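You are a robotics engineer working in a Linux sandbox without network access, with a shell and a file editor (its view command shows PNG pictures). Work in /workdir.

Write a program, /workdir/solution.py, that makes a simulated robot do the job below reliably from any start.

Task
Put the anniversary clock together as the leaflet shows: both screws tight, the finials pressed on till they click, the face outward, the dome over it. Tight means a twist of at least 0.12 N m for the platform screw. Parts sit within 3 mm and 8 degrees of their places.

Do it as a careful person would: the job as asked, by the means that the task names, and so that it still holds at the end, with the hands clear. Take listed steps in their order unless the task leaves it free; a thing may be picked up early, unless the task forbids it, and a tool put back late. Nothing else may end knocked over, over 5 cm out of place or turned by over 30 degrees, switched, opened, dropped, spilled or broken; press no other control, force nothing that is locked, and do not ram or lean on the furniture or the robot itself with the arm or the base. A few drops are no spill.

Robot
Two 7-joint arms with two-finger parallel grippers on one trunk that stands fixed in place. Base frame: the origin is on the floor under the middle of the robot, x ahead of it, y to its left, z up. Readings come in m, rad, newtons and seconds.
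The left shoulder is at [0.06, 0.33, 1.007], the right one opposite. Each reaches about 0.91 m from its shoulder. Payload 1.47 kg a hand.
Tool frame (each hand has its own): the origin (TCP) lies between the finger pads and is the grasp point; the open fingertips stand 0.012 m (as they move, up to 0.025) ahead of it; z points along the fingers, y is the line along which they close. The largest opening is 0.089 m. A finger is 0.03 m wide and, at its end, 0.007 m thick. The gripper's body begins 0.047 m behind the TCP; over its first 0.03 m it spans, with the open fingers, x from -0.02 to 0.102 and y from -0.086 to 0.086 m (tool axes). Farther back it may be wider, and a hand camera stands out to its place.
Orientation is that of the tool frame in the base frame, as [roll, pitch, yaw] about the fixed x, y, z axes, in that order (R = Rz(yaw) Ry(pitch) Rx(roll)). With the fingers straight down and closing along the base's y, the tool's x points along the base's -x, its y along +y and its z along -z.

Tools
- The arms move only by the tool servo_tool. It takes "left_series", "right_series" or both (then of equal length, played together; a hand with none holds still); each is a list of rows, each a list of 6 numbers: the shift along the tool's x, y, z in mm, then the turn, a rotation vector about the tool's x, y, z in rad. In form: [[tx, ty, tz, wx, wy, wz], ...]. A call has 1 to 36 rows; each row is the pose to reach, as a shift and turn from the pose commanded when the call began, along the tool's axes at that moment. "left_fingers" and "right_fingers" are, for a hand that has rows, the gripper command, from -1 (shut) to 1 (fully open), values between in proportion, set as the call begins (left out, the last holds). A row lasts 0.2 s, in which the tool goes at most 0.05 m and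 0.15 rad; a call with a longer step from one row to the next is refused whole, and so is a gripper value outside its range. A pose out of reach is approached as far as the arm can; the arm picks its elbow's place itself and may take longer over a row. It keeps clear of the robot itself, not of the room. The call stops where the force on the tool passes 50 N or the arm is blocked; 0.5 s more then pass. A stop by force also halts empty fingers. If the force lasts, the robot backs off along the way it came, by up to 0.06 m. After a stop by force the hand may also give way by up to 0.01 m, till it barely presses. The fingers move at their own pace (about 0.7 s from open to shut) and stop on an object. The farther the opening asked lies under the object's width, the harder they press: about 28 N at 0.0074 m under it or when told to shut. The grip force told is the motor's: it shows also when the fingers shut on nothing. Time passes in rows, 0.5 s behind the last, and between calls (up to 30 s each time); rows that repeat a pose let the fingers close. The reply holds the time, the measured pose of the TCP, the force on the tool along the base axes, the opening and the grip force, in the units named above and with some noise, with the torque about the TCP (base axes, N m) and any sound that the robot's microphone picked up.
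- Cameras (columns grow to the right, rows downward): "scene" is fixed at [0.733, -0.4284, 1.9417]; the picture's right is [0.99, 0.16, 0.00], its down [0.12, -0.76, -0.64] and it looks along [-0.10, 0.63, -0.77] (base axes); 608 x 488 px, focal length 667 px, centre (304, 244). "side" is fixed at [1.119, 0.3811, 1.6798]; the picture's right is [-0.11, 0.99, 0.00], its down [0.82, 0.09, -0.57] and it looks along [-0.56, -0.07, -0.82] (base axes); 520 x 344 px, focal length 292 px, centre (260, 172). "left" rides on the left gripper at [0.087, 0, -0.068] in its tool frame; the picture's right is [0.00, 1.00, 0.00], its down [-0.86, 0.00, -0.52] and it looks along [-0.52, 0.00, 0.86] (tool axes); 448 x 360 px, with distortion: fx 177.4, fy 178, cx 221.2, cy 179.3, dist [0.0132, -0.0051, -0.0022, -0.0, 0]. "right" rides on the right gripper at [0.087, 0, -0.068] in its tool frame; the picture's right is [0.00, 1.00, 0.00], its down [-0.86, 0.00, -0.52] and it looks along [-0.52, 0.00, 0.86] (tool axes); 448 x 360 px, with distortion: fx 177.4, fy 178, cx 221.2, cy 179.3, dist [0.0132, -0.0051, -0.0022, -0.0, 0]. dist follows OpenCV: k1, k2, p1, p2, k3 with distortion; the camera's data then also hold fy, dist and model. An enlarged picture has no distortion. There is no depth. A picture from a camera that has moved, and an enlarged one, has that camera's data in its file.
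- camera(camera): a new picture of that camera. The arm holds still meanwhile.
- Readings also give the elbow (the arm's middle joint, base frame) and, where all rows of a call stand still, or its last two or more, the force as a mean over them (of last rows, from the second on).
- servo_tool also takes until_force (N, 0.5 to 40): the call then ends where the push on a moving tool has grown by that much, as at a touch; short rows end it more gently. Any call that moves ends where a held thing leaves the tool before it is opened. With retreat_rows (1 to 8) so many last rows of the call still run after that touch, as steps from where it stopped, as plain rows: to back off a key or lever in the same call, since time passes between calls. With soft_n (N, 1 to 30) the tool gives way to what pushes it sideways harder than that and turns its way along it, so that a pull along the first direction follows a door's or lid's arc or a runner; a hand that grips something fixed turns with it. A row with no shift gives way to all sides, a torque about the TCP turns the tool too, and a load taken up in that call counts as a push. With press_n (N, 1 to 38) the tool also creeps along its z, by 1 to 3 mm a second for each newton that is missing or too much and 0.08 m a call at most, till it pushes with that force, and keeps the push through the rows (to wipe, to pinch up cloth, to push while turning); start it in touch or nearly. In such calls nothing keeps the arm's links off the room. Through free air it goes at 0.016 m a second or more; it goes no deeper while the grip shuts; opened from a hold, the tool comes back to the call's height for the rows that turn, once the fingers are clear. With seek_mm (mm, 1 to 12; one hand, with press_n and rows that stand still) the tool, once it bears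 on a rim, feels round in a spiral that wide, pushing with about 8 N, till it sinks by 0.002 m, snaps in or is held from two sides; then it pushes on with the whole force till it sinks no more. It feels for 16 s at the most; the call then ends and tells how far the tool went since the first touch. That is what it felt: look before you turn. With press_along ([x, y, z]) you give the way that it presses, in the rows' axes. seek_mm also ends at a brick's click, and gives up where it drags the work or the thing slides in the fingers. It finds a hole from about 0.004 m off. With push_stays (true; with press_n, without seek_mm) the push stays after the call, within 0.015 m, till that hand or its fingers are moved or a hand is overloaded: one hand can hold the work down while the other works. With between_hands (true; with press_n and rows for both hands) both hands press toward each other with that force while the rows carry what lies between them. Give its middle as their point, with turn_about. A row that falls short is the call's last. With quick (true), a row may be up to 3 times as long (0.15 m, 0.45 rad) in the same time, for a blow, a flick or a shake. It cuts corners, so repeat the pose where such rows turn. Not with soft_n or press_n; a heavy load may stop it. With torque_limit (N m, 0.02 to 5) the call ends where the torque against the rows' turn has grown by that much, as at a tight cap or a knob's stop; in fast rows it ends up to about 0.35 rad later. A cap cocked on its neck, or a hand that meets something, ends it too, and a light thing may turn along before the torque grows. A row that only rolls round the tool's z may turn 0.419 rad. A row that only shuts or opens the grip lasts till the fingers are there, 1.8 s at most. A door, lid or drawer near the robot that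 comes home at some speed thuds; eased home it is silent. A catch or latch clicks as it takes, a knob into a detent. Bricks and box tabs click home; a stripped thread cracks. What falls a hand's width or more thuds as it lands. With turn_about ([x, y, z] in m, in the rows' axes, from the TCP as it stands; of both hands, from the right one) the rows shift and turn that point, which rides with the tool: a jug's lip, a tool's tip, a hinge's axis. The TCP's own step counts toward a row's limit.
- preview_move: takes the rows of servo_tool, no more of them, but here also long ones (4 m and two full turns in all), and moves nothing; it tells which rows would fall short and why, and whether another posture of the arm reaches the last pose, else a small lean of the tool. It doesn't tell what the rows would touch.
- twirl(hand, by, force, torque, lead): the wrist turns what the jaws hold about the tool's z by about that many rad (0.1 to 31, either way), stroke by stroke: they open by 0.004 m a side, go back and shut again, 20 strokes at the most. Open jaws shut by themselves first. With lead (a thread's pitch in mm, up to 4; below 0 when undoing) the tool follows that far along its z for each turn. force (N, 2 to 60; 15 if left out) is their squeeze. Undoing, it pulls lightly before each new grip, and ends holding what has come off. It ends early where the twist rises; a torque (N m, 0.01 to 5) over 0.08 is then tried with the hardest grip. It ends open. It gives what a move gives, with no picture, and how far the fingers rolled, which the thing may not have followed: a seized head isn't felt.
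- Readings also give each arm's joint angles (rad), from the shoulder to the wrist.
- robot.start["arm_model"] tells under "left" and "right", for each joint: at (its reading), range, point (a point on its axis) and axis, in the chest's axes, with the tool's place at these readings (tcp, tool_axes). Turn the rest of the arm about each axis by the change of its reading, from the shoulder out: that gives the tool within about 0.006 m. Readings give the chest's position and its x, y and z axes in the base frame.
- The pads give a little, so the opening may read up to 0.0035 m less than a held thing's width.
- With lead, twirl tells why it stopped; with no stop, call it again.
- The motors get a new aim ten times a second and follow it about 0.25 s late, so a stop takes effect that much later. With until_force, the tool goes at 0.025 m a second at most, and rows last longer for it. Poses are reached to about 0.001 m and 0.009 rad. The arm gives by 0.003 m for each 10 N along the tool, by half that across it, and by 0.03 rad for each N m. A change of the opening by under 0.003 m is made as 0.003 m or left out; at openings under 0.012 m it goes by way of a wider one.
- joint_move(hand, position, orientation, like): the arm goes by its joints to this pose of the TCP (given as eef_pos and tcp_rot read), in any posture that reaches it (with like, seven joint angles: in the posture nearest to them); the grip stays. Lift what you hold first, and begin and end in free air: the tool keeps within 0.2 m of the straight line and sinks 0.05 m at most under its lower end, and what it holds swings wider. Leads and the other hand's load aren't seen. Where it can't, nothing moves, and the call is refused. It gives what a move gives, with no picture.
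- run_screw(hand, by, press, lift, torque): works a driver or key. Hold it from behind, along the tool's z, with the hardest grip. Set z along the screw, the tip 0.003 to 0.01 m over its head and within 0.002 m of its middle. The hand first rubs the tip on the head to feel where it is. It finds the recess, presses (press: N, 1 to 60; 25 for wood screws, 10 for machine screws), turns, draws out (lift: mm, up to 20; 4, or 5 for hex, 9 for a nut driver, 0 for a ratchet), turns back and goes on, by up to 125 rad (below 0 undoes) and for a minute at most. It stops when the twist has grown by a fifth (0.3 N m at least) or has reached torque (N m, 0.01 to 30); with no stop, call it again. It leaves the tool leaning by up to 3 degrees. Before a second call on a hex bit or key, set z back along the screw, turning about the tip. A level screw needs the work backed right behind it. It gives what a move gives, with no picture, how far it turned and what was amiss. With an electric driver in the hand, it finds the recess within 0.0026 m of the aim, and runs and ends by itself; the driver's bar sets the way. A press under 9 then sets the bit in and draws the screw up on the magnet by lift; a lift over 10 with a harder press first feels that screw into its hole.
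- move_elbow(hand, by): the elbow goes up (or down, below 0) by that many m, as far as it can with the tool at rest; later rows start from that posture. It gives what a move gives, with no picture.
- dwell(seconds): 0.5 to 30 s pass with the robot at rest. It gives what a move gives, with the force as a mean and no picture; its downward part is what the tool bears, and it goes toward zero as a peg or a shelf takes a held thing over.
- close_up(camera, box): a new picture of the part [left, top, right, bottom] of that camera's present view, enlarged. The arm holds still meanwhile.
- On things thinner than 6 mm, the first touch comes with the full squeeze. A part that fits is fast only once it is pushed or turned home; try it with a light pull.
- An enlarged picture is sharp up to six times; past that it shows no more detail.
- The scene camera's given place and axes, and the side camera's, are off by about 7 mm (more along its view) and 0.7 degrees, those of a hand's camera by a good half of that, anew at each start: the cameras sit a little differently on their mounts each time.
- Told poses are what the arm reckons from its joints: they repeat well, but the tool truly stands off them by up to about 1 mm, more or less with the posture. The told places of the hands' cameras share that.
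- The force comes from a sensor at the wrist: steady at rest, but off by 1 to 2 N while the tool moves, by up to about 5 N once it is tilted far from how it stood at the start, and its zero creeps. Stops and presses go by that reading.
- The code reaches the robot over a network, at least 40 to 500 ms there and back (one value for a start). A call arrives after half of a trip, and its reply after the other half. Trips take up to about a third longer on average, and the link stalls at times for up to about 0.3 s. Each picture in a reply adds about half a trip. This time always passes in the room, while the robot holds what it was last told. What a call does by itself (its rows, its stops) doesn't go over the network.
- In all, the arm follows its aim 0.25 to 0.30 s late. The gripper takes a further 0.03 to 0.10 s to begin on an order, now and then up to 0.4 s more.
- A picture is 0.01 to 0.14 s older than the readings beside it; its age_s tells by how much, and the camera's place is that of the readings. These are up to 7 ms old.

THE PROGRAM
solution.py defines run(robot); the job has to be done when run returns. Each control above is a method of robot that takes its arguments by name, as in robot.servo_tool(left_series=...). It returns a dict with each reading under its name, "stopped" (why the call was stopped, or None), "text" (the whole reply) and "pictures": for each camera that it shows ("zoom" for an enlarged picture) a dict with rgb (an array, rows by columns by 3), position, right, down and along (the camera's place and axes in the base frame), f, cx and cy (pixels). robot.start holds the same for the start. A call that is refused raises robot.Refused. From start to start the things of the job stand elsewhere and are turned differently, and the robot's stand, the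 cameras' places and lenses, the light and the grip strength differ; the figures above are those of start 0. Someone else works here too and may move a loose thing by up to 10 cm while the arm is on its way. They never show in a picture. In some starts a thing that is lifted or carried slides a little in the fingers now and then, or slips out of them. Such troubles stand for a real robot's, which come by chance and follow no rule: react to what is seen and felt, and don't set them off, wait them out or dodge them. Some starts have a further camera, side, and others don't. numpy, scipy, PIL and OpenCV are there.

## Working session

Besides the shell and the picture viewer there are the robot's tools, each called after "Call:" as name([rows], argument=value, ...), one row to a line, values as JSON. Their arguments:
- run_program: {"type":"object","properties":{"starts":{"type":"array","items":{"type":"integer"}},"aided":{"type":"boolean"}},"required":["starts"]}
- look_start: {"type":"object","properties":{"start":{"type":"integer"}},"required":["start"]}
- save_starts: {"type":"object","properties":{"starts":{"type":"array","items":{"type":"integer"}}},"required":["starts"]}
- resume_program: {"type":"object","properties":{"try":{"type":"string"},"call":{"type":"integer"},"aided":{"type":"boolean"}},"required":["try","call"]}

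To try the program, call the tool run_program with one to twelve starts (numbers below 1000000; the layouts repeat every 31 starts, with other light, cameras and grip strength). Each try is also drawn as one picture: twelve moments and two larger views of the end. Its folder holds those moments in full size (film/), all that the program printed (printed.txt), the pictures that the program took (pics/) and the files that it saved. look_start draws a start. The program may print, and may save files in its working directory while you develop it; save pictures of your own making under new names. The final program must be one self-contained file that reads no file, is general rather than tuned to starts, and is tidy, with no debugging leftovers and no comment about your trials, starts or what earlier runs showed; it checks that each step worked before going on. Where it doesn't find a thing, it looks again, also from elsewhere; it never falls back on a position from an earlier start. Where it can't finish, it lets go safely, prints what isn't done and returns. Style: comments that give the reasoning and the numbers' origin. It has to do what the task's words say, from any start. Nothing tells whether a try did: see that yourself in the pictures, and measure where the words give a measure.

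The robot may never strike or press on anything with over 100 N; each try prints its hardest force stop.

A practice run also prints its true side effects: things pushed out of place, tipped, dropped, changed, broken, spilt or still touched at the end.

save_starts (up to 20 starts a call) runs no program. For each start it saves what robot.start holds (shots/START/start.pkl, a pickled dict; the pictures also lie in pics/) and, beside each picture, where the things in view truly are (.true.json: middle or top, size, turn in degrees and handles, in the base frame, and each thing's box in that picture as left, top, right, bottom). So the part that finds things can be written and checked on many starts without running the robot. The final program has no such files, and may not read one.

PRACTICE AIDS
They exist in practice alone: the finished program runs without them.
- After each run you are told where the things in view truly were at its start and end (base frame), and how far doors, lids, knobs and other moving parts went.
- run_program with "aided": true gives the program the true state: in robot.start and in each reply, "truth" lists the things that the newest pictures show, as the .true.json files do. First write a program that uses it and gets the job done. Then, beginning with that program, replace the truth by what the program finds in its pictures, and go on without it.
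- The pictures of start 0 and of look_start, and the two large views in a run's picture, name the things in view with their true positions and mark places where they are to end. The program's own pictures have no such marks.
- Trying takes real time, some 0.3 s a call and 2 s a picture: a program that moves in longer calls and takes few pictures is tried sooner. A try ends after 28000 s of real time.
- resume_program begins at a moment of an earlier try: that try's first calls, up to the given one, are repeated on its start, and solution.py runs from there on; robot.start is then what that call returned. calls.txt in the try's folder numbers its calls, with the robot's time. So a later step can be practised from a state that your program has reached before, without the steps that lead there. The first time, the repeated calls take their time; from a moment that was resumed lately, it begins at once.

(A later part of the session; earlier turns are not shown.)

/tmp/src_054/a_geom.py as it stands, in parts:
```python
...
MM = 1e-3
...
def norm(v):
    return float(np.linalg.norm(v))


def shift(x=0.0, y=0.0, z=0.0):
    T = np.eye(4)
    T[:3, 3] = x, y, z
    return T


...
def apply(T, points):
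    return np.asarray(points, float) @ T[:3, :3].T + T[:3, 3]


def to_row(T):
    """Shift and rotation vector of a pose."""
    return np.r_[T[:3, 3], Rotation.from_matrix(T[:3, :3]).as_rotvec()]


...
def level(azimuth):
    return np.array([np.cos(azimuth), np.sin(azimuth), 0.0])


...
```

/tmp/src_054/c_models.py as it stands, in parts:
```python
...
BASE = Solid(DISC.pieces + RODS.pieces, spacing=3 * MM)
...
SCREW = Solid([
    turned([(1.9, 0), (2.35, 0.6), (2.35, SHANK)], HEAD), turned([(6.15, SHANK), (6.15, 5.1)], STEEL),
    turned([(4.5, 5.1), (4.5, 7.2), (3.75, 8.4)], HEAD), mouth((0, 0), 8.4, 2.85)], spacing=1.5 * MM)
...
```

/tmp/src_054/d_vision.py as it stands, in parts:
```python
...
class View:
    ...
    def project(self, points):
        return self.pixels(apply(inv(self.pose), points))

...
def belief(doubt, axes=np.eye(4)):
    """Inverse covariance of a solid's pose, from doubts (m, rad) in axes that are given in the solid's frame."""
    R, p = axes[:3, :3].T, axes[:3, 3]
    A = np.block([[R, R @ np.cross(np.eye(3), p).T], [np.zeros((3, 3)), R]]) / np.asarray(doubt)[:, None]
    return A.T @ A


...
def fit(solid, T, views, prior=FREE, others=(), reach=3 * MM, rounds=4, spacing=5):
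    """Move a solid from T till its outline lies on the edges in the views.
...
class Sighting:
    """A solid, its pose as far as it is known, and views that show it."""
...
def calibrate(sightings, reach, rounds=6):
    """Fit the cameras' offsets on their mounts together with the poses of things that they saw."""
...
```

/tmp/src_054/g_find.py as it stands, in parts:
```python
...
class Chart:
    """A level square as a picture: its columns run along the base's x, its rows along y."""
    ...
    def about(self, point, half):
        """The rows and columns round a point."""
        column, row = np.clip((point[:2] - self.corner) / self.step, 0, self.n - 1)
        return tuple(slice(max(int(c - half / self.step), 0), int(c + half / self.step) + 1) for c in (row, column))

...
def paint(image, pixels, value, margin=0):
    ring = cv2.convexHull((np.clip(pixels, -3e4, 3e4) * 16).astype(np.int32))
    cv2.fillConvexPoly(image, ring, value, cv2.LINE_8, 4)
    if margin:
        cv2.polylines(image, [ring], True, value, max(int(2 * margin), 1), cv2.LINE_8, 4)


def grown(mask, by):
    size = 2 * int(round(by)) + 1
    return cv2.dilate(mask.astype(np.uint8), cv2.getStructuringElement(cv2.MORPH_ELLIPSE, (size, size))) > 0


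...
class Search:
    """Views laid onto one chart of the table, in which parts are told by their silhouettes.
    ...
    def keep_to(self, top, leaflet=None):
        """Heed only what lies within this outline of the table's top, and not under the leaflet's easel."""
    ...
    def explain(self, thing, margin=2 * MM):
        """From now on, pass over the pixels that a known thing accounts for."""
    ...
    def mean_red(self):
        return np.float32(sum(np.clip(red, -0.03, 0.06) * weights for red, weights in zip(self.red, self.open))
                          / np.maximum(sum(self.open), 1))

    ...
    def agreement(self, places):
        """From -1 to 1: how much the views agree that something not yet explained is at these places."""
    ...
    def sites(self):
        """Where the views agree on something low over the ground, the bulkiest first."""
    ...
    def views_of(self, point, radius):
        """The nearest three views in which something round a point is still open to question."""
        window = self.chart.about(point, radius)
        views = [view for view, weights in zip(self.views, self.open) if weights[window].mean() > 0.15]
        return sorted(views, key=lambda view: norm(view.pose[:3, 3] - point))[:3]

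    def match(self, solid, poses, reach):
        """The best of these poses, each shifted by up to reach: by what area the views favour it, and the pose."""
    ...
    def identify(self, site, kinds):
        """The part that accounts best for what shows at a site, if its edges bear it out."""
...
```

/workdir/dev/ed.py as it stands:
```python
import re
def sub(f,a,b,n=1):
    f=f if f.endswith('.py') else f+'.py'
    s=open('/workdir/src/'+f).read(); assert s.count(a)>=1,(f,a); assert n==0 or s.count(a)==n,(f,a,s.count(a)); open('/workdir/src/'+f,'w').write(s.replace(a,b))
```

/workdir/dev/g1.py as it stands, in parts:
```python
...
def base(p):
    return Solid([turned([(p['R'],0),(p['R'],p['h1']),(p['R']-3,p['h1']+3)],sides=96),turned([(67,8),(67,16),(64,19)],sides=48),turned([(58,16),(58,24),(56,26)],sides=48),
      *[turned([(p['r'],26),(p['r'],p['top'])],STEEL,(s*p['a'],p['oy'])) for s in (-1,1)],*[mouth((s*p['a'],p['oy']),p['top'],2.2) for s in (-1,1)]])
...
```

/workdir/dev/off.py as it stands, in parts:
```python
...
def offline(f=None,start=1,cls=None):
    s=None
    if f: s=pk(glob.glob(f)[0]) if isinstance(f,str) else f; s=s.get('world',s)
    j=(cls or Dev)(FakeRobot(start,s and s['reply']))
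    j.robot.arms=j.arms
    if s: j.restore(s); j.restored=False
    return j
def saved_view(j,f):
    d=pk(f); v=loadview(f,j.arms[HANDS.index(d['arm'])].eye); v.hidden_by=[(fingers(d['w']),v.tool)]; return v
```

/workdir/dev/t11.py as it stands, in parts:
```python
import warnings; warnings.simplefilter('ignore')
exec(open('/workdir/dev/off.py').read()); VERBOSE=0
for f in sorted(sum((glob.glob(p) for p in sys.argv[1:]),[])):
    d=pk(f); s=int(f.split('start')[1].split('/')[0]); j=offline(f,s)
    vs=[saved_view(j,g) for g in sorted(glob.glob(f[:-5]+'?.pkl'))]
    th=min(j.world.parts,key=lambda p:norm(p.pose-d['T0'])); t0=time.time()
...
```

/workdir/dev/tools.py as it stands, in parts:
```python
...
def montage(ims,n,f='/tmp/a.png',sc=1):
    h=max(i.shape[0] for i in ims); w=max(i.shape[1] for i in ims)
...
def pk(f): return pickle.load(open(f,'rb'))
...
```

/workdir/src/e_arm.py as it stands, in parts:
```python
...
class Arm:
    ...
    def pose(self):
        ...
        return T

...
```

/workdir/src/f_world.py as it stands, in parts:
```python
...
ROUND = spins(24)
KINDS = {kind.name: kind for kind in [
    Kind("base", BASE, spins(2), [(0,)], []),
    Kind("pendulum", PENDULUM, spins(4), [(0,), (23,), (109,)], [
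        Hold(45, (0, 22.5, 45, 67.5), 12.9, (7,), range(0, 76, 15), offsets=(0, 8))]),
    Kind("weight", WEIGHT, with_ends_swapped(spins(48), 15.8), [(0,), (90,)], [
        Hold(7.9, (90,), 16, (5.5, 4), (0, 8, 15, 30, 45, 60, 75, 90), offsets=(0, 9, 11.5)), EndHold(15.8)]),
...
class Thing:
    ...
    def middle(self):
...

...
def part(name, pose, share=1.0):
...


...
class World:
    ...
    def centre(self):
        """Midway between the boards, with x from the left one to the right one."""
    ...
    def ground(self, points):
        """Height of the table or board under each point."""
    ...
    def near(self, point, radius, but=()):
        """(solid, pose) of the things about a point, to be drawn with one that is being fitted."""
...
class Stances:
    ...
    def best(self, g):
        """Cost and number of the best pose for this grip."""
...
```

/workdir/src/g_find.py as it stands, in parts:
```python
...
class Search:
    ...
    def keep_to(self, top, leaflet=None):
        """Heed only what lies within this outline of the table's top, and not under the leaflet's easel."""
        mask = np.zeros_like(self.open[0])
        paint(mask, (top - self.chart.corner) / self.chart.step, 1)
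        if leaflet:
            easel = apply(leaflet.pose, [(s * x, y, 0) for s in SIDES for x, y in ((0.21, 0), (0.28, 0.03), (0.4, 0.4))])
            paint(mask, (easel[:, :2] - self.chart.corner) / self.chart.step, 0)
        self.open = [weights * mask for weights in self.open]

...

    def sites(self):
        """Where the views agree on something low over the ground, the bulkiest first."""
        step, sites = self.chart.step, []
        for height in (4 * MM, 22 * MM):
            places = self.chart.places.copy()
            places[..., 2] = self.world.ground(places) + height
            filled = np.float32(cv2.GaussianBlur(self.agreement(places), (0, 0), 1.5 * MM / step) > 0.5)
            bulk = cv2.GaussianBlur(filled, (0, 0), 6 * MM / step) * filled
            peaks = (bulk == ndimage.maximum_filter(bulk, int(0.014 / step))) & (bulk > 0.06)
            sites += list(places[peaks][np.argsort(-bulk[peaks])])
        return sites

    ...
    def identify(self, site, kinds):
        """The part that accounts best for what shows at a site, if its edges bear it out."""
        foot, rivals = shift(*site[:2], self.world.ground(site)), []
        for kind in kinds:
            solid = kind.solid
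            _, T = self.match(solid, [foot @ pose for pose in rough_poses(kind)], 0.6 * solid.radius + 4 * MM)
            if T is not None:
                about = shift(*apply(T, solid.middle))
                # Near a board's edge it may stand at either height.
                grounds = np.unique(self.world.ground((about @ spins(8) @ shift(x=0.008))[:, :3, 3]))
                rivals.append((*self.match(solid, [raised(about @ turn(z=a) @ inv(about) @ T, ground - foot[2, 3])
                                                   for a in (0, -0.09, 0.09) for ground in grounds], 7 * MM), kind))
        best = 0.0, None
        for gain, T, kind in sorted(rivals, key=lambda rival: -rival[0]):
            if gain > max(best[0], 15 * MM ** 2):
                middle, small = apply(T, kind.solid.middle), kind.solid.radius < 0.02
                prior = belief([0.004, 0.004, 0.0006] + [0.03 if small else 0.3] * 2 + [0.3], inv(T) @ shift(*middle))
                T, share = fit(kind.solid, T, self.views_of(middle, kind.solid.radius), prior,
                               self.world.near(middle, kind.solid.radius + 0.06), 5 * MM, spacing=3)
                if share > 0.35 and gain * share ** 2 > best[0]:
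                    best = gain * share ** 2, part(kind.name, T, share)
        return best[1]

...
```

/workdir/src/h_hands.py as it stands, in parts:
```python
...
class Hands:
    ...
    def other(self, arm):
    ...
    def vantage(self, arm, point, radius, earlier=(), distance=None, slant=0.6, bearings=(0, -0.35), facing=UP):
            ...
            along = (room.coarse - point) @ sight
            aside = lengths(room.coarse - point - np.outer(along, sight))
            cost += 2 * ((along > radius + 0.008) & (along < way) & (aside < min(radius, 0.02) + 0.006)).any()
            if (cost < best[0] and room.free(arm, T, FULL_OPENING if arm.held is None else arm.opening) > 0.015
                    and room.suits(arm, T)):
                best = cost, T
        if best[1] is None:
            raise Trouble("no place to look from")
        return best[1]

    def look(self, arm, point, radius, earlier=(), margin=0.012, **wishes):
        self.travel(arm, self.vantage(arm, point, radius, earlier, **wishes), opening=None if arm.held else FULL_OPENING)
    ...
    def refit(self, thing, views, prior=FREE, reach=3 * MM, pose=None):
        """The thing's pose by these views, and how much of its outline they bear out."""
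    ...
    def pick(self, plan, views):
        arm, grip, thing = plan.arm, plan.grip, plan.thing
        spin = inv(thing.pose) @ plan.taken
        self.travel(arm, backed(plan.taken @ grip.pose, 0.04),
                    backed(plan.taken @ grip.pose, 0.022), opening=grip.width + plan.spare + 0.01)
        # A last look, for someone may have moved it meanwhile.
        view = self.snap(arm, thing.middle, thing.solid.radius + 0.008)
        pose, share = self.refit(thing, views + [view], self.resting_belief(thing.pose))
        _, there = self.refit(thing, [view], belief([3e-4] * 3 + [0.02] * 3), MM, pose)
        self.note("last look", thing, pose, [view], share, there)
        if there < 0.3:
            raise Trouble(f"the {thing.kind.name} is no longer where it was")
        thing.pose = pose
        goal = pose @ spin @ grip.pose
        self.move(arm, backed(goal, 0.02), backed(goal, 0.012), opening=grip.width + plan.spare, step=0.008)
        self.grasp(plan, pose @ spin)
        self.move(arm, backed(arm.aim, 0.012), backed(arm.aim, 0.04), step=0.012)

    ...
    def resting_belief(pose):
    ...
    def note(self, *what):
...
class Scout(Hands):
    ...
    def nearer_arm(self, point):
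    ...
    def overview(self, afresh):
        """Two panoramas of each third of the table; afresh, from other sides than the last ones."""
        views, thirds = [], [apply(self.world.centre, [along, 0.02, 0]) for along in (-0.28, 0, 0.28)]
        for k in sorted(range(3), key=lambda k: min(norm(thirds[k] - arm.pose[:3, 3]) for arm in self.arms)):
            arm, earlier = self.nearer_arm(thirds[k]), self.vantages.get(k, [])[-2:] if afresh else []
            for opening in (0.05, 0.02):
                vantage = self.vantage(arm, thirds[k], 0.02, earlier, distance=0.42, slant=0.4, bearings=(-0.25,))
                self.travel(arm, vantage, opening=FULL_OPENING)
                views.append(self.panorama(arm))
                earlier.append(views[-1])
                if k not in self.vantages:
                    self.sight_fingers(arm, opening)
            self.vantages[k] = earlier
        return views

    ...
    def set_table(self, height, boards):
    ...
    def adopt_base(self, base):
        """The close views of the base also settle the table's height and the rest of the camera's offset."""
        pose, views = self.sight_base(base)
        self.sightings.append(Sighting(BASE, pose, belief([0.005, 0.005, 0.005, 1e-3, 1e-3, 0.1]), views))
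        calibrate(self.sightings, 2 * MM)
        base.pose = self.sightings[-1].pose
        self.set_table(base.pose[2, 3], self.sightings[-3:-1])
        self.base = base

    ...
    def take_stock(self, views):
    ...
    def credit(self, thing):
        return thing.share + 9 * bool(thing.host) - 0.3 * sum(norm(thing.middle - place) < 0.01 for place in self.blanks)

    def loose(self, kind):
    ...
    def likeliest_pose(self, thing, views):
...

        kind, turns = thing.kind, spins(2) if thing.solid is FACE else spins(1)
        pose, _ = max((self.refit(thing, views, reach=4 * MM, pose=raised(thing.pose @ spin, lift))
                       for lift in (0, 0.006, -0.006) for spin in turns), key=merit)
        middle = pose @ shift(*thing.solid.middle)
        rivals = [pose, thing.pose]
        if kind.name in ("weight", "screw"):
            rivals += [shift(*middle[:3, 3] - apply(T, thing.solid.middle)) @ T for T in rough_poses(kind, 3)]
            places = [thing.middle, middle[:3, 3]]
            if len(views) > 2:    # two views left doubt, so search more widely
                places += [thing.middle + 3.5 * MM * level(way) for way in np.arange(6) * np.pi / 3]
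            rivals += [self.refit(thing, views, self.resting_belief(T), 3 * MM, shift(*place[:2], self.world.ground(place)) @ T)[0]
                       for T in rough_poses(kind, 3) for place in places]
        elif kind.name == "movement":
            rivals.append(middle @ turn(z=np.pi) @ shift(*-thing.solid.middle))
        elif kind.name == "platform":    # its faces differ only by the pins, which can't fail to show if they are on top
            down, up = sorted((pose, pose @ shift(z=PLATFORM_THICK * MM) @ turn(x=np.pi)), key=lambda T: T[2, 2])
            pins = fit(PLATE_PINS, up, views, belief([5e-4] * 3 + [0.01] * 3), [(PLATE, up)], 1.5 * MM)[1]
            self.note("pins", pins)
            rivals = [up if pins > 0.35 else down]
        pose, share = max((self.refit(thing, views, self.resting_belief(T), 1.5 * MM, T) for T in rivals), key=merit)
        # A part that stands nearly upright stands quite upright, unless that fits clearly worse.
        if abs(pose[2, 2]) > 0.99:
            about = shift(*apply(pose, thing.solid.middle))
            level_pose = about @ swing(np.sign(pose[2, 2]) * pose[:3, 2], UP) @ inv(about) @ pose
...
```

```bash
cd /workdir; export OMP_NUM_THREADS=1 OPENBLAS_NUM_THREADS=1; python - <<'E'
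exec(open('/workdir/dev/ed.py').read())
sub('h_hands','''        """Two panoramas of each third of the table; afresh, from other sides than the last ones."""''',
'''        """Two panoramas of each third of the table, the outer ones by their own hands; afresh, from other sides than before."""''')
sub('h_hands','''            arm, earlier = self.nearer_arm(thirds[k]), self.vantages.get(k, [])[-2:] if afresh else []
''','''            arm = [self.arms[0], self.nearer_arm(thirds[1]), self.arms[1]][k]
            earlier = self.vantages.get(k, [])[-2:] if afresh else []
''')
sub('h_hands','''        self.sightings.append(Sighting(BASE, pose, belief([0.005, 0.005, 0.005, 1e-3, 1e-3, 0.1]), views))
        calibrate(self.sightings, 2 * MM)
        base.pose = self.sightings[-1].pose
        self.set_table(base.pose[2, 3], self.sightings[-3:-1])
''','''        boards, prior, others = self.sightings[-2:], belief([0.005, 0.005, 0.005, 1e-3, 1e-3, 0.1]), []
        with contextlib.suppress(Trouble):
            for _ in range(3):
                others.append(self.look(self.other(self.nearer_arm(base.middle)), base.middle, 0.075, others))
        # Each arm has its own errors, so each gets its own pose of the base.
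        self.sightings += [Sighting(BASE, pose, prior, seen) for seen in (others, views)]
        calibrate(self.sightings, 3 * MM)
        calibrate(self.sightings, 2 * MM)
        self.note("bases", (self.sightings[-1].pose - self.sightings[-2].pose)[:3, 3] * 1000, len(others), [to_row(arm.eye.offset) * 1000 for arm in self.arms])
        base.pose = self.sightings[-1].pose
        self.set_table(base.pose[2, 3], boards)
''')
sub('h_hands','''            places = [thing.middle, middle[:3, 3]]
            if len(views) > 2:    # two views left doubt, so search more widely
                places += [thing.middle + 3.5 * MM * level(way) for way in np.arange(6) * np.pi / 3]
            rivals += [self.refit(thing, views, self.resting_belief(T), 3 * MM, shift(*place[:2], self.world.ground(place)) @ T)[0]
                       for T in rough_poses(kind, 3) for place in places]
''','''            places = [thing.middle, middle[:3, 3]]
            if len(views) > 2:    # two views left doubt, so search more widely
                places += [thing.middle + 3.5 * MM * level(way) for way in np.arange(6) * np.pi / 3]
            for _ in range(2):    # even in a wrong rest, the best fit comes nearer to the right place
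                fits = [self.refit(thing, views, self.resting_belief(T), 3 * MM, shift(*place[:2], self.world.ground(place)) @ T)
                        for T in rough_poses(kind, 3) for place in places]
                rivals += [T for T, _ in fits]
                places = [apply(max(fits, key=merit)[0], thing.solid.middle)]
''')
E
python dev/t11.py 'runs/056_start19/n013?_examine_screw0.pkl'; ls runs/056_start17/*pan0.pkl runs/056_start2/*pan0.pkl runs/056_start0/*pan0.pkl; grep -n "survey" -A6 runs/056_start17/log.txt | grep -i "survey\|screw" ; cat dev/tools.py | head -40
```

```text
runs/056_start19/n0132_examine_screw0.pkl survey [ 569.4 -375.8  744.5] t46 old [ 564.7 -376.9  743.8] t52 new [ 564.5 -377.5  744.1] t64 0.35 1.8s
runs/056_start19/n0137_examine_screw0.pkl survey [ 569.4 -375.8  744.5] t46 old [ 564.8 -377.7  744.5] t180 new [ 564.8 -377.7  744.5] t180 0.63 7.0s
runs/056_start0/n0104_pan0.pkl
runs/056_start0/n0244_pan0.pkl
runs/056_start17/n0093_pan0.pkl
runs/056_start17/n0231_pan0.pkl
runs/056_start17/n0314_pan0.pkl
runs/056_start2/n0098_pan0.pkl
runs/056_start2/n0240_pan0.pkl
10:#93 t=50 survey table 0.7397 
14-      screwdriver [ 590. -160.  760.] t81 
78:#231 t=189 survey table 0.7395 
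82-      screwdriver [ 589. -160.  760.] t82 
102:#314 t=245 survey table 0.7395 
106-      screwdriver [ 589. -160.  761.] t82 
import glob,pickle,sys,os,time
def load(names=None):
    for f in sorted(glob.glob('/workdir/src/*.py')):
        if names is None or os.path.basename(f)[0] in names: exec(compile(open(f).read(),f,'exec'),globals())
def overlay(view,items,sc=1,others=()):
    im=cv2.resize(view.rgb[:,:,::-1].copy(),None,fx=sc,fy=sc,interpolation=cv2.INTER_CUBIC)
    for solid,T in items:
        pl,n,wi,wo=outline(view,solid,T,others,3)
        for p,w in zip(view.project(apply(T,pl)),wi):
            cv2.circle(im,(int(round(((p[0]+.5)*sc-.5)*16)),int(round(((p[1]+.5)*sc-.5)*16))),8,[(255,0,255),(0,0,255),(0,255,0),(0,255,255),(0,0,255),(255,255,255)][w%6],-1,cv2.LINE_AA,4)
    return im
def montage(ims,n,f='/tmp/a.png',sc=1):
    h=max(i.shape[0] for i in ims); w=max(i.shape[1] for i in ims)
    ims=[np.pad(i,((0,h-i.shape[0]),(0,w-i.shape[1]),(0,0))) for i in ims]
    while len(ims)%n: ims.append(np.zeros_like(ims[0]))
    m=np.vstack([np.hstack(ims[i:i+n]) for i in range(0,len(ims),n)])
    cv2.imwrite(f,m if sc==1 else cv2.resize(m,None,fx=sc,fy=sc,interpolation=cv2.INTER_AREA))
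def pk(f): return pickle.load(open(f,'rb'))
def joint(models,params,groups,eyes,free,iters=6,reach0=12,fixed_eyes=False,verbose=True):
    """groups: list of [modelname, T, views, doubt, others]; fits poses, eye offsets and the free geometry params together."""
    guess=[g[1] for g in groups]; p0=dict(params)
    for it in range(iters):
        reach=int(max(3,reach0*0.6**it)); ng=len(groups); N=6*ng+6*len(eyes)+len(free)
        H=np.zeros((N,N)); gv=np.zeros(N); res=[]
        base={n:models[n](params) for n in {g[0] for g in groups}}
        pert={n:[models[n]({**params,k:params[k]+0.1}) for k in free] for n in base}
        for gi,(name,T,views,doubt,others) in enumerate(groups):
            s=slice(6*gi,6*gi+6); H[s,s]+=np.diag(1/doubt**2); gv[s]-=to_row(inv(guess[gi])@T)/doubt**2
            for v in views:
                b=outline(v,base[name],T,others,4)
                if len(b[0])<4: continue
                off,w,J,Jc=edge_equations(v,T,b,reach)
                A=np.zeros((len(off),N)); A[:,s]=J
                if not fixed_eyes: e=eyes.index(v.eye); A[:,6*ng+6*e:6*ng+6*e+6]=Jc
                C=inv(v.pose)@T
                own=np.argmin([np.abs(p.distance(b[0]))+(p.stuff!=b[2])*1. for p in base[name].pieces],0)
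                sup=lambda S:np.array([(v.pixels(apply(C,p.points))@b[1].T).max(0) for p in S.pieces])[own,np.arange(len(own))]
                s0=sup(base[name])
                for k in range(len(free)): A[:,N-len(free)+k]=(sup(pert[name][k])-s0)/0.1
                res.append(off[w>.3]); w=w/(1+(off/(0.3*reach))**2)/(0.5*reach)
```

```bash
cd /workdir; export OMP_NUM_THREADS=1 OPENBLAS_NUM_THREADS=1; grep -n "survey" -A18 runs/056_start17/log.txt | grep -i "survey\|screw " ; cat > /tmp/t.py <<'E'
import warnings; warnings.simplefilter('ignore')
exec(open('/workdir/dev/off.py').read()); VERBOSE=0
ims=[]
for f,p in [('runs/056_start17/n0231_pan0.pkl',(574,-36)),('runs/056_start17/n0314_pan0.pkl',(574,-36)),('runs/056_start2/n0240_pan0.pkl',None),('runs/056_start0/n0104_pan0.pkl',(803,119))]:
    d=pk(f); s=int(f.split('start')[1].split('/')[0]); j=offline(f,s)
    vs=[saved_view(j,g) for g in sorted(glob.glob(f[:-5]+'*.pkl'))]
    print(f,len(vs),[(t.middle*1000).round() for t in j.world.parts if t.kind.name=='screw'])
    if p is None: continue
    P=np.array([p[0]*MM,p[1]*MM,j.world.table+4*MM])
    S=Search(j.world,vs,j.world.centre[:3,3],.6,1.5*MM); S.keep_to(j.world.top,*j.world.scenery)
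    for t in j.world.things:
        if norm(t.middle-P)>.01: S.explain(t,8*MM if t in j.world.scenery else 2*MM)
    w=S.chart.about(P,.03)
    print('agree',S.agreement(P+Chart([0,0,0],6*MM,2*MM).places).round(1))
    print('sites',[(q*1000).round() for q in S.sites()]); t=S.identify(P,[k for n,k in KINDS.items() if n not in('base','dome')]); print(t and (t.kind.name,t.share))
    row=[]
    for v,r,o in zip(vs,S.red,S.open):
        if o[w].mean()>.05:
            u=v.project(P[None])[0].astype(int); c=cv2.getRectSubPix(v.rgb[:,:,::-1].copy(),(80,80),(float(u[0]),float(u[1])))
            row.append(np.vstack([cv2.resize(c,(160,160)),cv2.resize(cv2.applyColorMap(np.uint8(np.clip((r[w]+.02)/.08,0,1)*255*o[w]),cv2.COLORMAP_JET),(160,160),interpolation=0)]))
    ims.append(np.hstack(row))
montage(ims,1)
E
python /tmp/t.py
```

```text
10:#93 t=50 survey table 0.7397 
25-      screw [546. -99. 744.] t45 
26-      screw [ 578. -363.  744.] t46 
78:#231 t=189 survey table 0.7395 
93-      screw [546. -99. 743.] t46 
102:#314 t=245 survey table 0.7395 
117-      screw [544. -99. 744.] t45 
runs/056_start17/n0231_pan0.pkl 6 [array([546., -99., 743.])]
agree [[-1.  -0.7 -0.6 -0.6 -0.7 -0.9 -1. ]
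 [-0.8 -0.3  0.2  0.7  0.1 -0.8 -1. ]
 [-0.8  0.4  0.9  1.   0.7  0.1 -0.9]
 [-0.9  0.4  1.   0.9  0.9  0.4 -0.6]
 [-1.  -0.3  1.   0.9  0.6 -0.1 -0.8]
 [-1.  -0.8  0.1  0.5 -0.1 -0.6 -1. ]
 [-1.  -1.  -1.  -0.8 -0.8 -0.8 -1. ]]
sites [array([574., -37., 743.]), array([822., 337., 743.])]
None
runs/056_start17/n0314_pan0.pkl 12 [array([544., -99., 744.])]
agree [[-1.  -0.7 -0.6 -0.6 -0.7 -1.  -1. ]
 [-0.9 -0.3  0.2  0.6  0.1 -0.8 -1. ]
 [-0.8  0.2  0.8  1.   0.7 -0.2 -0.9]
 [-0.9  0.2  0.9  1.   0.9  0.3 -0.8]
 [-1.  -0.5  0.9  1.   0.6  0.  -0.9]
 [-1.  -0.9  0.1  0.6 -0.1 -0.6 -1. ]
 [-1.  -1.  -1.  -0.7 -0.7 -0.9 -1. ]]
sites [array([820., 343., 743.]), array([816., 361., 743.]), array([574., -35., 743.])]
None
runs/056_start2/n0240_pan0.pkl 6 [array([ 689., -109.,  752.]), array([578., -92., 744.])]
runs/056_start0/n0104_pan0.pkl 6 [array([992., 444., 744.]), array([556., 291., 751.])]
agree [[-1.  -0.5 -0.3 -0.5 -1.  -1.  -1. ]
 [ 0.1  0.6  0.7  0.6  0.2 -0.9 -1. ]
 [ 0.6  0.9  1.   0.8  0.6 -0.3 -1. ]
 [ 0.7  1.   1.   1.   0.8  0.3 -1. ]
 [ 0.8  1.   1.   1.   0.9 -0.1 -1. ]
 [ 0.6  1.   1.   0.9  0.7 -0.7 -1. ]
 [-0.2  0.6  0.8  0.3 -0.5 -0.8 -1. ]]
sites [array([801., 120., 744.]), array([221., 477., 744.]), array([1091.,  390.,  744.]), array([1070.,  378.,  762.])]
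('screw', 0.5166666666666667)
```

View /tmp/a.png

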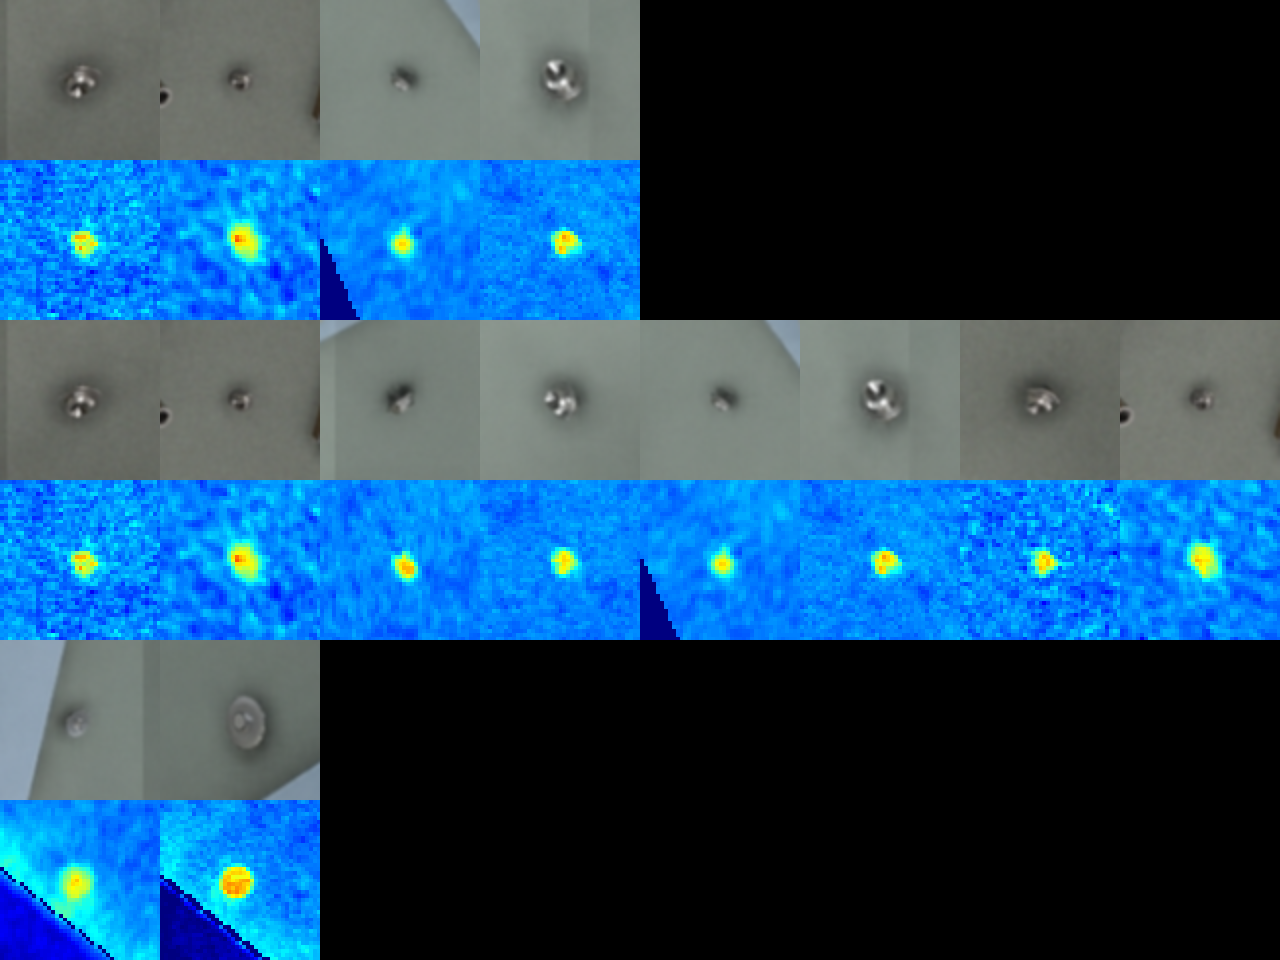

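```bash
cd /workdir; export OMP_NUM_THREADS=1 OPENBLAS_NUM_THREADS=1; python - <<'E'
exec(open('/workdir/dev/ed.py').read())
sub('g_find','''                T, share = fit(kind.solid, T, self.views_of(middle, kind.solid.radius), prior,
                               self.world.near(middle, kind.solid.radius + 0.06), 5 * MM, spacing=3)
''','''                fitted, share = fit(kind.solid, T, self.views_of(middle, kind.solid.radius), prior,
                                    self.world.near(middle, kind.solid.radius + 0.06), 5 * MM, spacing=3)
                # From afar, steel has hardly an edge on the grey table; but it shows as a spot of its own size.
                spot = 0.3 * self.stands_alone(middle) if kind.solid is SCREW and gain > 35 * MM ** 2 else 0
                T, share = (fitted, share) if share > spot else (T, spot)
''')
sub('g_find','''    def sites(self):''','''    def stands_alone(self, point):
        """Up to 2: how clearly something shows within 2 mm of a point, and nothing 10 mm from it."""
        within, without = self.agreement(point + np.multiply.outer([0.002, 0.01], ROUND[:, :3, 0])).mean(1)
        return within - without

    def sites(self):''')
sub('h_hands','''        return thing.share + 9 * bool(thing.host) - 0.3 * sum(norm(thing.middle - place) < 0.01 for place in self.blanks)
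''','''        too_far = norm((thing.middle - self.nearer_arm(thing.middle).shoulder)[:2]) > 0.9
        return thing.share + 9 * bool(thing.host) - 0.3 * (too_far + sum(norm(thing.middle - place) < 0.01 for place in self.blanks))
''')
sub('h_hands','''        if there < 0.3:
''','''        if there < (0.2 if thing.solid is SCREW else 0.3):    # steel has faint edges on the grey table
''')
E
cat > dev/t12.py <<'E'
# replay saved surveys
import warnings; warnings.simplefilter('ignore')
exec(open('/workdir/dev/off.py').read()); VERBOSE=0
for f in sorted(sum((glob.glob(p) for p in sys.argv[1:]),[])):
    d=pk(f); s=int(f.split('start')[1].split('/')[0]); j=offline(f,s); t0=time.time()
    vs=[saved_view(j,g) for g in sorted(glob.glob(f[:-5]+'*.pkl'))]
    old=[(p.kind.name,p.middle) for p in j.world.parts]
    j.note=lambda *a:None
    j.take_stock(vs); new=[(p.kind.name,p.middle,p.share) for p in j.world.parts]
    r=lambda m:tuple(int(x) for x in (m*1000).round())
    print(f[5:],len(vs),len(old),len(new),'lost',[(n,r(m)) for n,m in old if not any(n==k and norm(m-q)<.006 for k,q,_ in new)],'gained',[(n,r(m),round(float(sh),2)) for n,m,sh in new if not any(n==k and norm(m-q)<.006 for k,q in old)],'screws',[round(float(sh),2) for n,m,sh in new if n=='screw'],'%.0fs'%(time.time()-t0),flush=True)
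E
(python dev/t12.py 'runs/056_*/n*_pan0.pkl' > /tmp/o1 2>&1 &  python dev/t12.py 'runs/055_*/n*_pan0.pkl' > /tmp/o2 2>&1; wait); cat /tmp/o1 /tmp/o2
```

```text
Still running in the background as job /tmp/bash_jobs.1000/2abd02bacb11 (pid 8025).
```

```bash
cat /tmp/o1 /tmp/o2; ls /tmp/bash_jobs.1000/2abd02bacb11; ps aux | grep t12 | head; grep -n "stands_alone" /workdir/src/*.py
```

```text
056_start0/n0104_pan0.pkl 6 17 17 lost [('screw', (992, 444, 744))] gained [('screw', (801, 120, 744), 0.58)] screws [0.58, 0.73] 16s
056_start0/n0244_pan0.pkl 6 17 17 lost [] gained [] screws [1.0, 0.83] 15s
056_start17/n0093_pan0.pkl 6 17 17 lost [] gained [] screws [0.6, 0.53] 14s
056_start17/n0231_pan0.pkl 6 16 16 lost [] gained [] screws [0.6] 15s
056_start17/n0314_pan0.pkl 12 16 16 lost [] gained [] screws [0.6] 16s
056_start19/n0107_pan0.pkl 6 17 17 lost [] gained [] screws [0.6, 0.62] 15s
056_start19/n0234_pan0.pkl 6 17 17 lost [] gained [] screws [0.75, 0.81] 15s
056_start2/n0098_pan0.pkl 6 17 17 lost [('screw', (991, -383, 744))] gained [('screw', (578, -92, 744), 0.6)] screws [0.6, 0.69] 143s
056_start2/n0240_pan0.pkl 6 17 17 lost [] gained [] screws [1.0, 0.6] 117s
056_start9/n0107_pan0.pkl 6 17 17 lost [] gained [] screws [0.72, 0.86] 12s
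056_start9/n0242_pan0.pkl 6 17 17 lost [] gained [] screws [0.78, 0.64] 13s
055_start0/n0104_pan0.pkl 6 17 17 lost [] gained [] screws [0.57, 0.7] 15s
055_start0/n0220_pan0.pkl 6 17 17 lost [] gained [] screws [0.59, 0.71] 16s
055_start0/n0328_pan0.pkl 6 17 17 lost [] gained [] screws [0.64, 0.74] 42s
055_start17/n0089_pan0.pkl 6 17 17 lost [] gained [] screws [0.6, 0.53] 14s
055_start17/n0317_pan0.pkl 6 17 17 lost [] gained [] screws [1.0, 0.6] 14s
055_start17/n0435_pan0.pkl 6 17 17 lost [] gained [] screws [1.0, 0.59] 13s
055_start2/n0108_pan0.pkl 6 17 17 lost [] gained [] screws [0.58, 0.63] 44s
055_start2/n0236_pan0.pkl 6 16 16 lost [] gained [] screws [0.6] 140s
055_start2/n0316_pan0.pkl 12 16 16 lost [] gained [] screws [0.65] 224s
055_start2/n0528_pan0.pkl 6 17 17 lost [] gained [] screws [1.0, 0.42] 79s
055_start3/n0102_pan0.pkl 6 17 17 lost [] gained [] screws [0.76, 0.61] 14s
055_start3/n0258_pan0.pkl 6 17 17 lost [] gained [] screws [1.0, 0.6] 23s
055_start3/n0364_pan0.pkl 6 17 17 lost [] gained [] screws [1.0, 0.67] 11s
pid
rc
stderr
stdout
waiter
agent     8192  0.0  0.0   4320  2612 ?        S    11:38   0:00 grep t12
/workdir/src/g_find.py:197:    def stands_alone(self, point):
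/workdir/src/g_find.py:266:                spot = 0.3 * self.stands_alone(middle) if kind.solid is SCREW and gain > 35 * MM ** 2 else 0
```

```bash
cd /workdir; export OMP_NUM_THREADS=1 OPENBLAS_NUM_THREADS=1; cat > /tmp/t.py <<'E'
import warnings; warnings.simplefilter('ignore')
exec(open('/workdir/dev/off.py').read()); VERBOSE=0
f='runs/056_start17/n0231_pan0.pkl'; p=(574,-36)
d=pk(f); j=offline(f,17)
vs=[saved_view(j,g) for g in sorted(glob.glob(f[:-5]+'*.pkl'))]
P=np.array([p[0]*MM,p[1]*MM,j.world.table+4*MM])
S=Search(j.world,vs,j.world.centre[:3,3],.6,1.5*MM); S.keep_to(j.world.top,*j.world.scenery)
for t in j.world.things: S.explain(t,8*MM if t in j.world.scenery else 2*MM)
for n in ('screw','weight'):
    k=KINDS[n]; g,T=S.match(k.solid,[shift(*P[:2],j.world.table)@q for q in rough_poses(k)],.008); print(n,g*1e6,T is not None and S.stands_alone(apply(T,k.solid.middle)))
f='runs/056_start2/n0240_pan0.pkl'; j=offline(f,2)
vs=[saved_view(j,g) for g in sorted(glob.glob(f[:-5]+'*.pkl'))]
S=Search(j.world,vs,j.world.centre[:3,3],.6,1.5*MM); S.keep_to(j.world.top,*j.world.scenery)
for t in j.world.things: S.explain(t,8*MM if t in j.world.scenery else 2*MM)
s=S.sites(); print(len(s))
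im=cv2.applyColorMap(np.uint8(np.clip((S.mean_red()+.02)/.08,0,1)*255),cv2.COLORMAP_JET)
for q in s: cv2.circle(im,tuple(((q[:2]-S.chart.corner)/S.chart.step).astype(int)),4,(255,255,255),1)
montage([im,cv2.resize(vs[0].rgb[:,:,::-1],None,fx=.5,fy=.5)],2)
E
python /tmp/t.py
```

```text
screw 3.5711385011672974 1.9471204
weight 0.0 False
252
```

View /tmp/a.png

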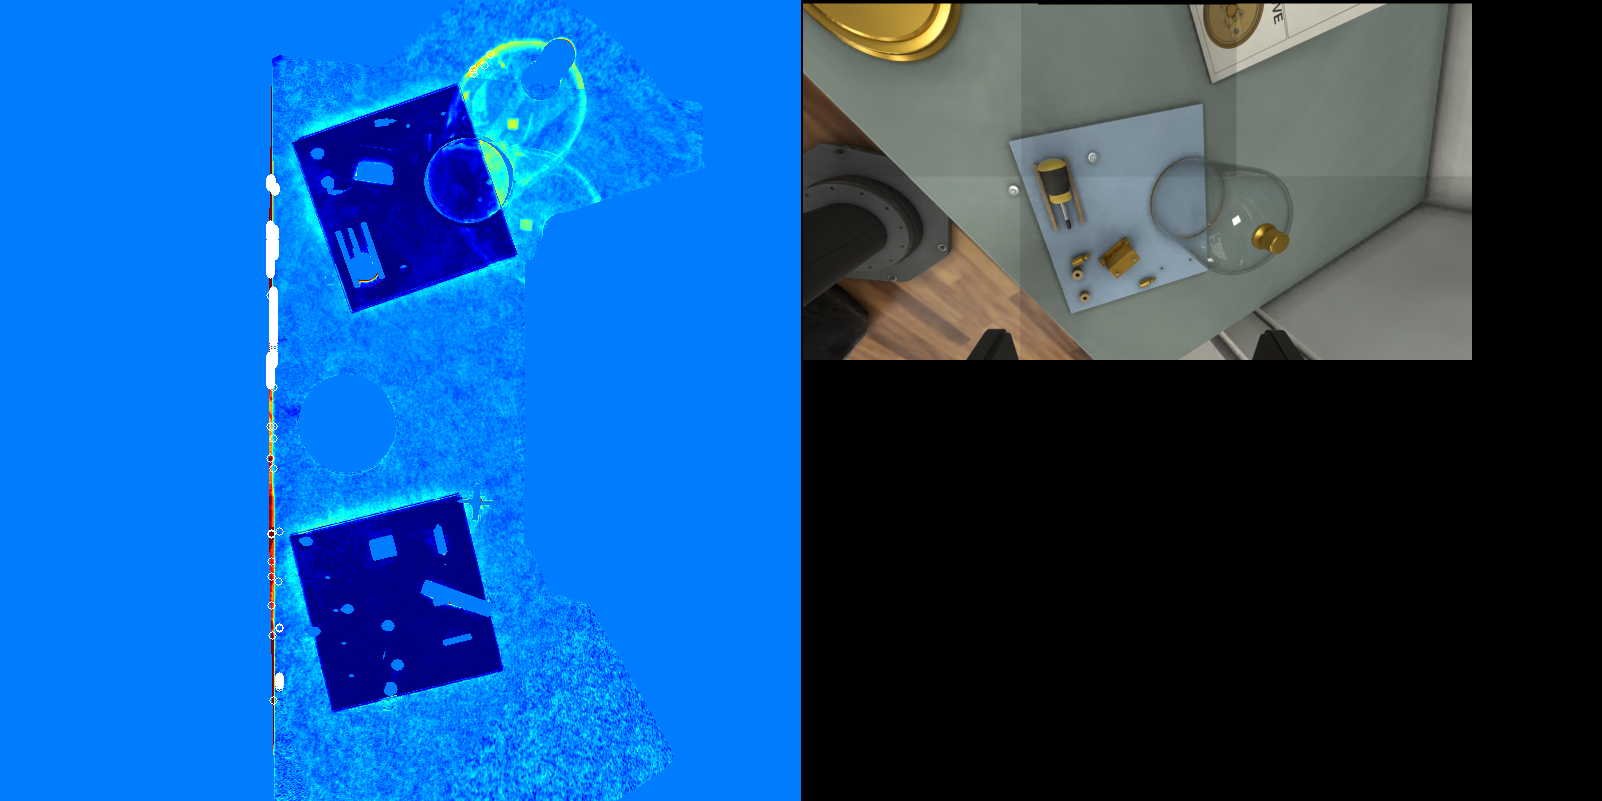

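```bash
cd /workdir; export OMP_NUM_THREADS=1 OPENBLAS_NUM_THREADS=1; python - <<'E'
exec(open('/workdir/dev/ed.py').read())
sub('g_find','''                fitted, share = fit(kind.solid, T, self.views_of(middle, kind.solid.radius), prior,
                                    self.world.near(middle, kind.solid.radius + 0.06), 5 * MM, spacing=3)
                # From afar, steel has hardly an edge on the grey table; but it shows as a spot of its own size.
                spot = 0.3 * self.stands_alone(middle) if kind.solid is SCREW and gain > 35 * MM ** 2 else 0
                T, share = (fitted, share) if share > spot else (T, spot)
''','''                T, share = fit(kind.solid, T, self.views_of(middle, kind.solid.radius), prior,
                               self.world.near(middle, kind.solid.radius + 0.06), 5 * MM, spacing=3)
''')
sub('g_find','''        return best[1]

    def parts(''','''        # From afar, steel has hardly an edge on the grey table; but it shows as a lone spot.
        thing, screw, spot = best[1], KINDS["screw"], 0.3 * self.stands_alone(site)
        if not thing and screw in kinds and spot > 0.42:
            thing = part("screw", foot @ screw.rests[0], spot)
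        if thing and thing.kind is screw:
            thing.share = max(thing.share, spot)
        return thing

    def parts(''')
sub('g_find','''        paint(mask, (top - self.chart.corner) / self.chart.step, 1)
        if leaflet:
''','''        paint(mask, (top - self.chart.corner) / self.chart.step, 1)
        if leaflet:
            mask = np.float32(~grown(mask == 0, 0.008 / self.chart.step))    # the outline may take in a strip of floor
''')
sub('g_find','''            peaks = (bulk == ndimage.maximum_filter(bulk, int(0.014 / step))) & (bulk > 0.06)
            sites += list(places[peaks][np.argsort(-bulk[peaks])])
''','''            peaks, found = (bulk == ndimage.maximum_filter(bulk, int(0.014 / step))) & (bulk > 0.06), []
            for place in places[peaks][np.argsort(-bulk[peaks])]:
                found += [place] * all(norm(place - other) > 0.008 for other in found)
            sites += found
''')
E
(timeout 500 python dev/t12.py 'runs/056_*/n*_pan0.pkl' > /tmp/o1 2>&1 & timeout 500 python dev/t12.py 'runs/055_start[23]/n*_pan0.pkl' 'runs/055_start0/n0328_pan0.pkl' > /tmp/o2 2>&1; wait); cat /tmp/o1 /tmp/o2
```

```text
056_start0/n0104_pan0.pkl 6 17 17 lost [('screw', (992, 444, 744))] gained [('screw', (801, 119, 744), 0.58)] screws [0.58, 0.73] 14s
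056_start0/n0244_pan0.pkl 6 17 17 lost [] gained [] screws [1.0, 0.83] 13s
056_start17/n0093_pan0.pkl 6 17 17 lost [] gained [] screws [0.6, 0.54] 12s
056_start17/n0231_pan0.pkl 6 16 17 lost [] gained [('screw', (574, -37, 744), 0.57)] screws [0.6, 0.57] 13s
056_start17/n0314_pan0.pkl 12 16 17 lost [] gained [('screw', (574, -35, 744), 0.58)] screws [0.6, 0.58] 15s
056_start19/n0107_pan0.pkl 6 17 17 lost [] gained [] screws [0.6, 0.62] 14s
056_start19/n0234_pan0.pkl 6 17 17 lost [] gained [] screws [0.75, 0.81] 15s
056_start2/n0098_pan0.pkl 6 17 17 lost [('screw', (991, -383, 744))] gained [('screw', (578, -92, 744), 0.6)] screws [0.6, 0.69] 21s
056_start2/n0240_pan0.pkl 6 17 17 lost [] gained [] screws [1.0, 0.6] 15s
056_start9/n0107_pan0.pkl 6 17 17 lost [] gained [] screws [0.72, 0.86] 13s
056_start9/n0242_pan0.pkl 6 17 17 lost [] gained [] screws [0.78, 0.64] 14s
055_start0/n0328_pan0.pkl 6 17 17 lost [] gained [] screws [0.64, 0.74] 13s
055_start2/n0108_pan0.pkl 6 17 17 lost [] gained [] screws [0.58, 0.63] 18s
055_start2/n0236_pan0.pkl 6 16 16 lost [] gained [] screws [0.6] 16s
055_start2/n0316_pan0.pkl 12 16 16 lost [] gained [] screws [0.65] 15s
055_start2/n0528_pan0.pkl 6 17 16 lost [('screw', (490, 211, 744))] gained [] screws [1.0] 17s
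055_start3/n0102_pan0.pkl 6 17 17 lost [] gained [] screws [0.76, 0.61] 13s
055_start3/n0258_pan0.pkl 6 17 17 lost [] gained [] screws [1.0, 0.6] 12s
055_start3/n0364_pan0.pkl 6 17 17 lost [] gained [] screws [1.0, 0.67] 12s
```

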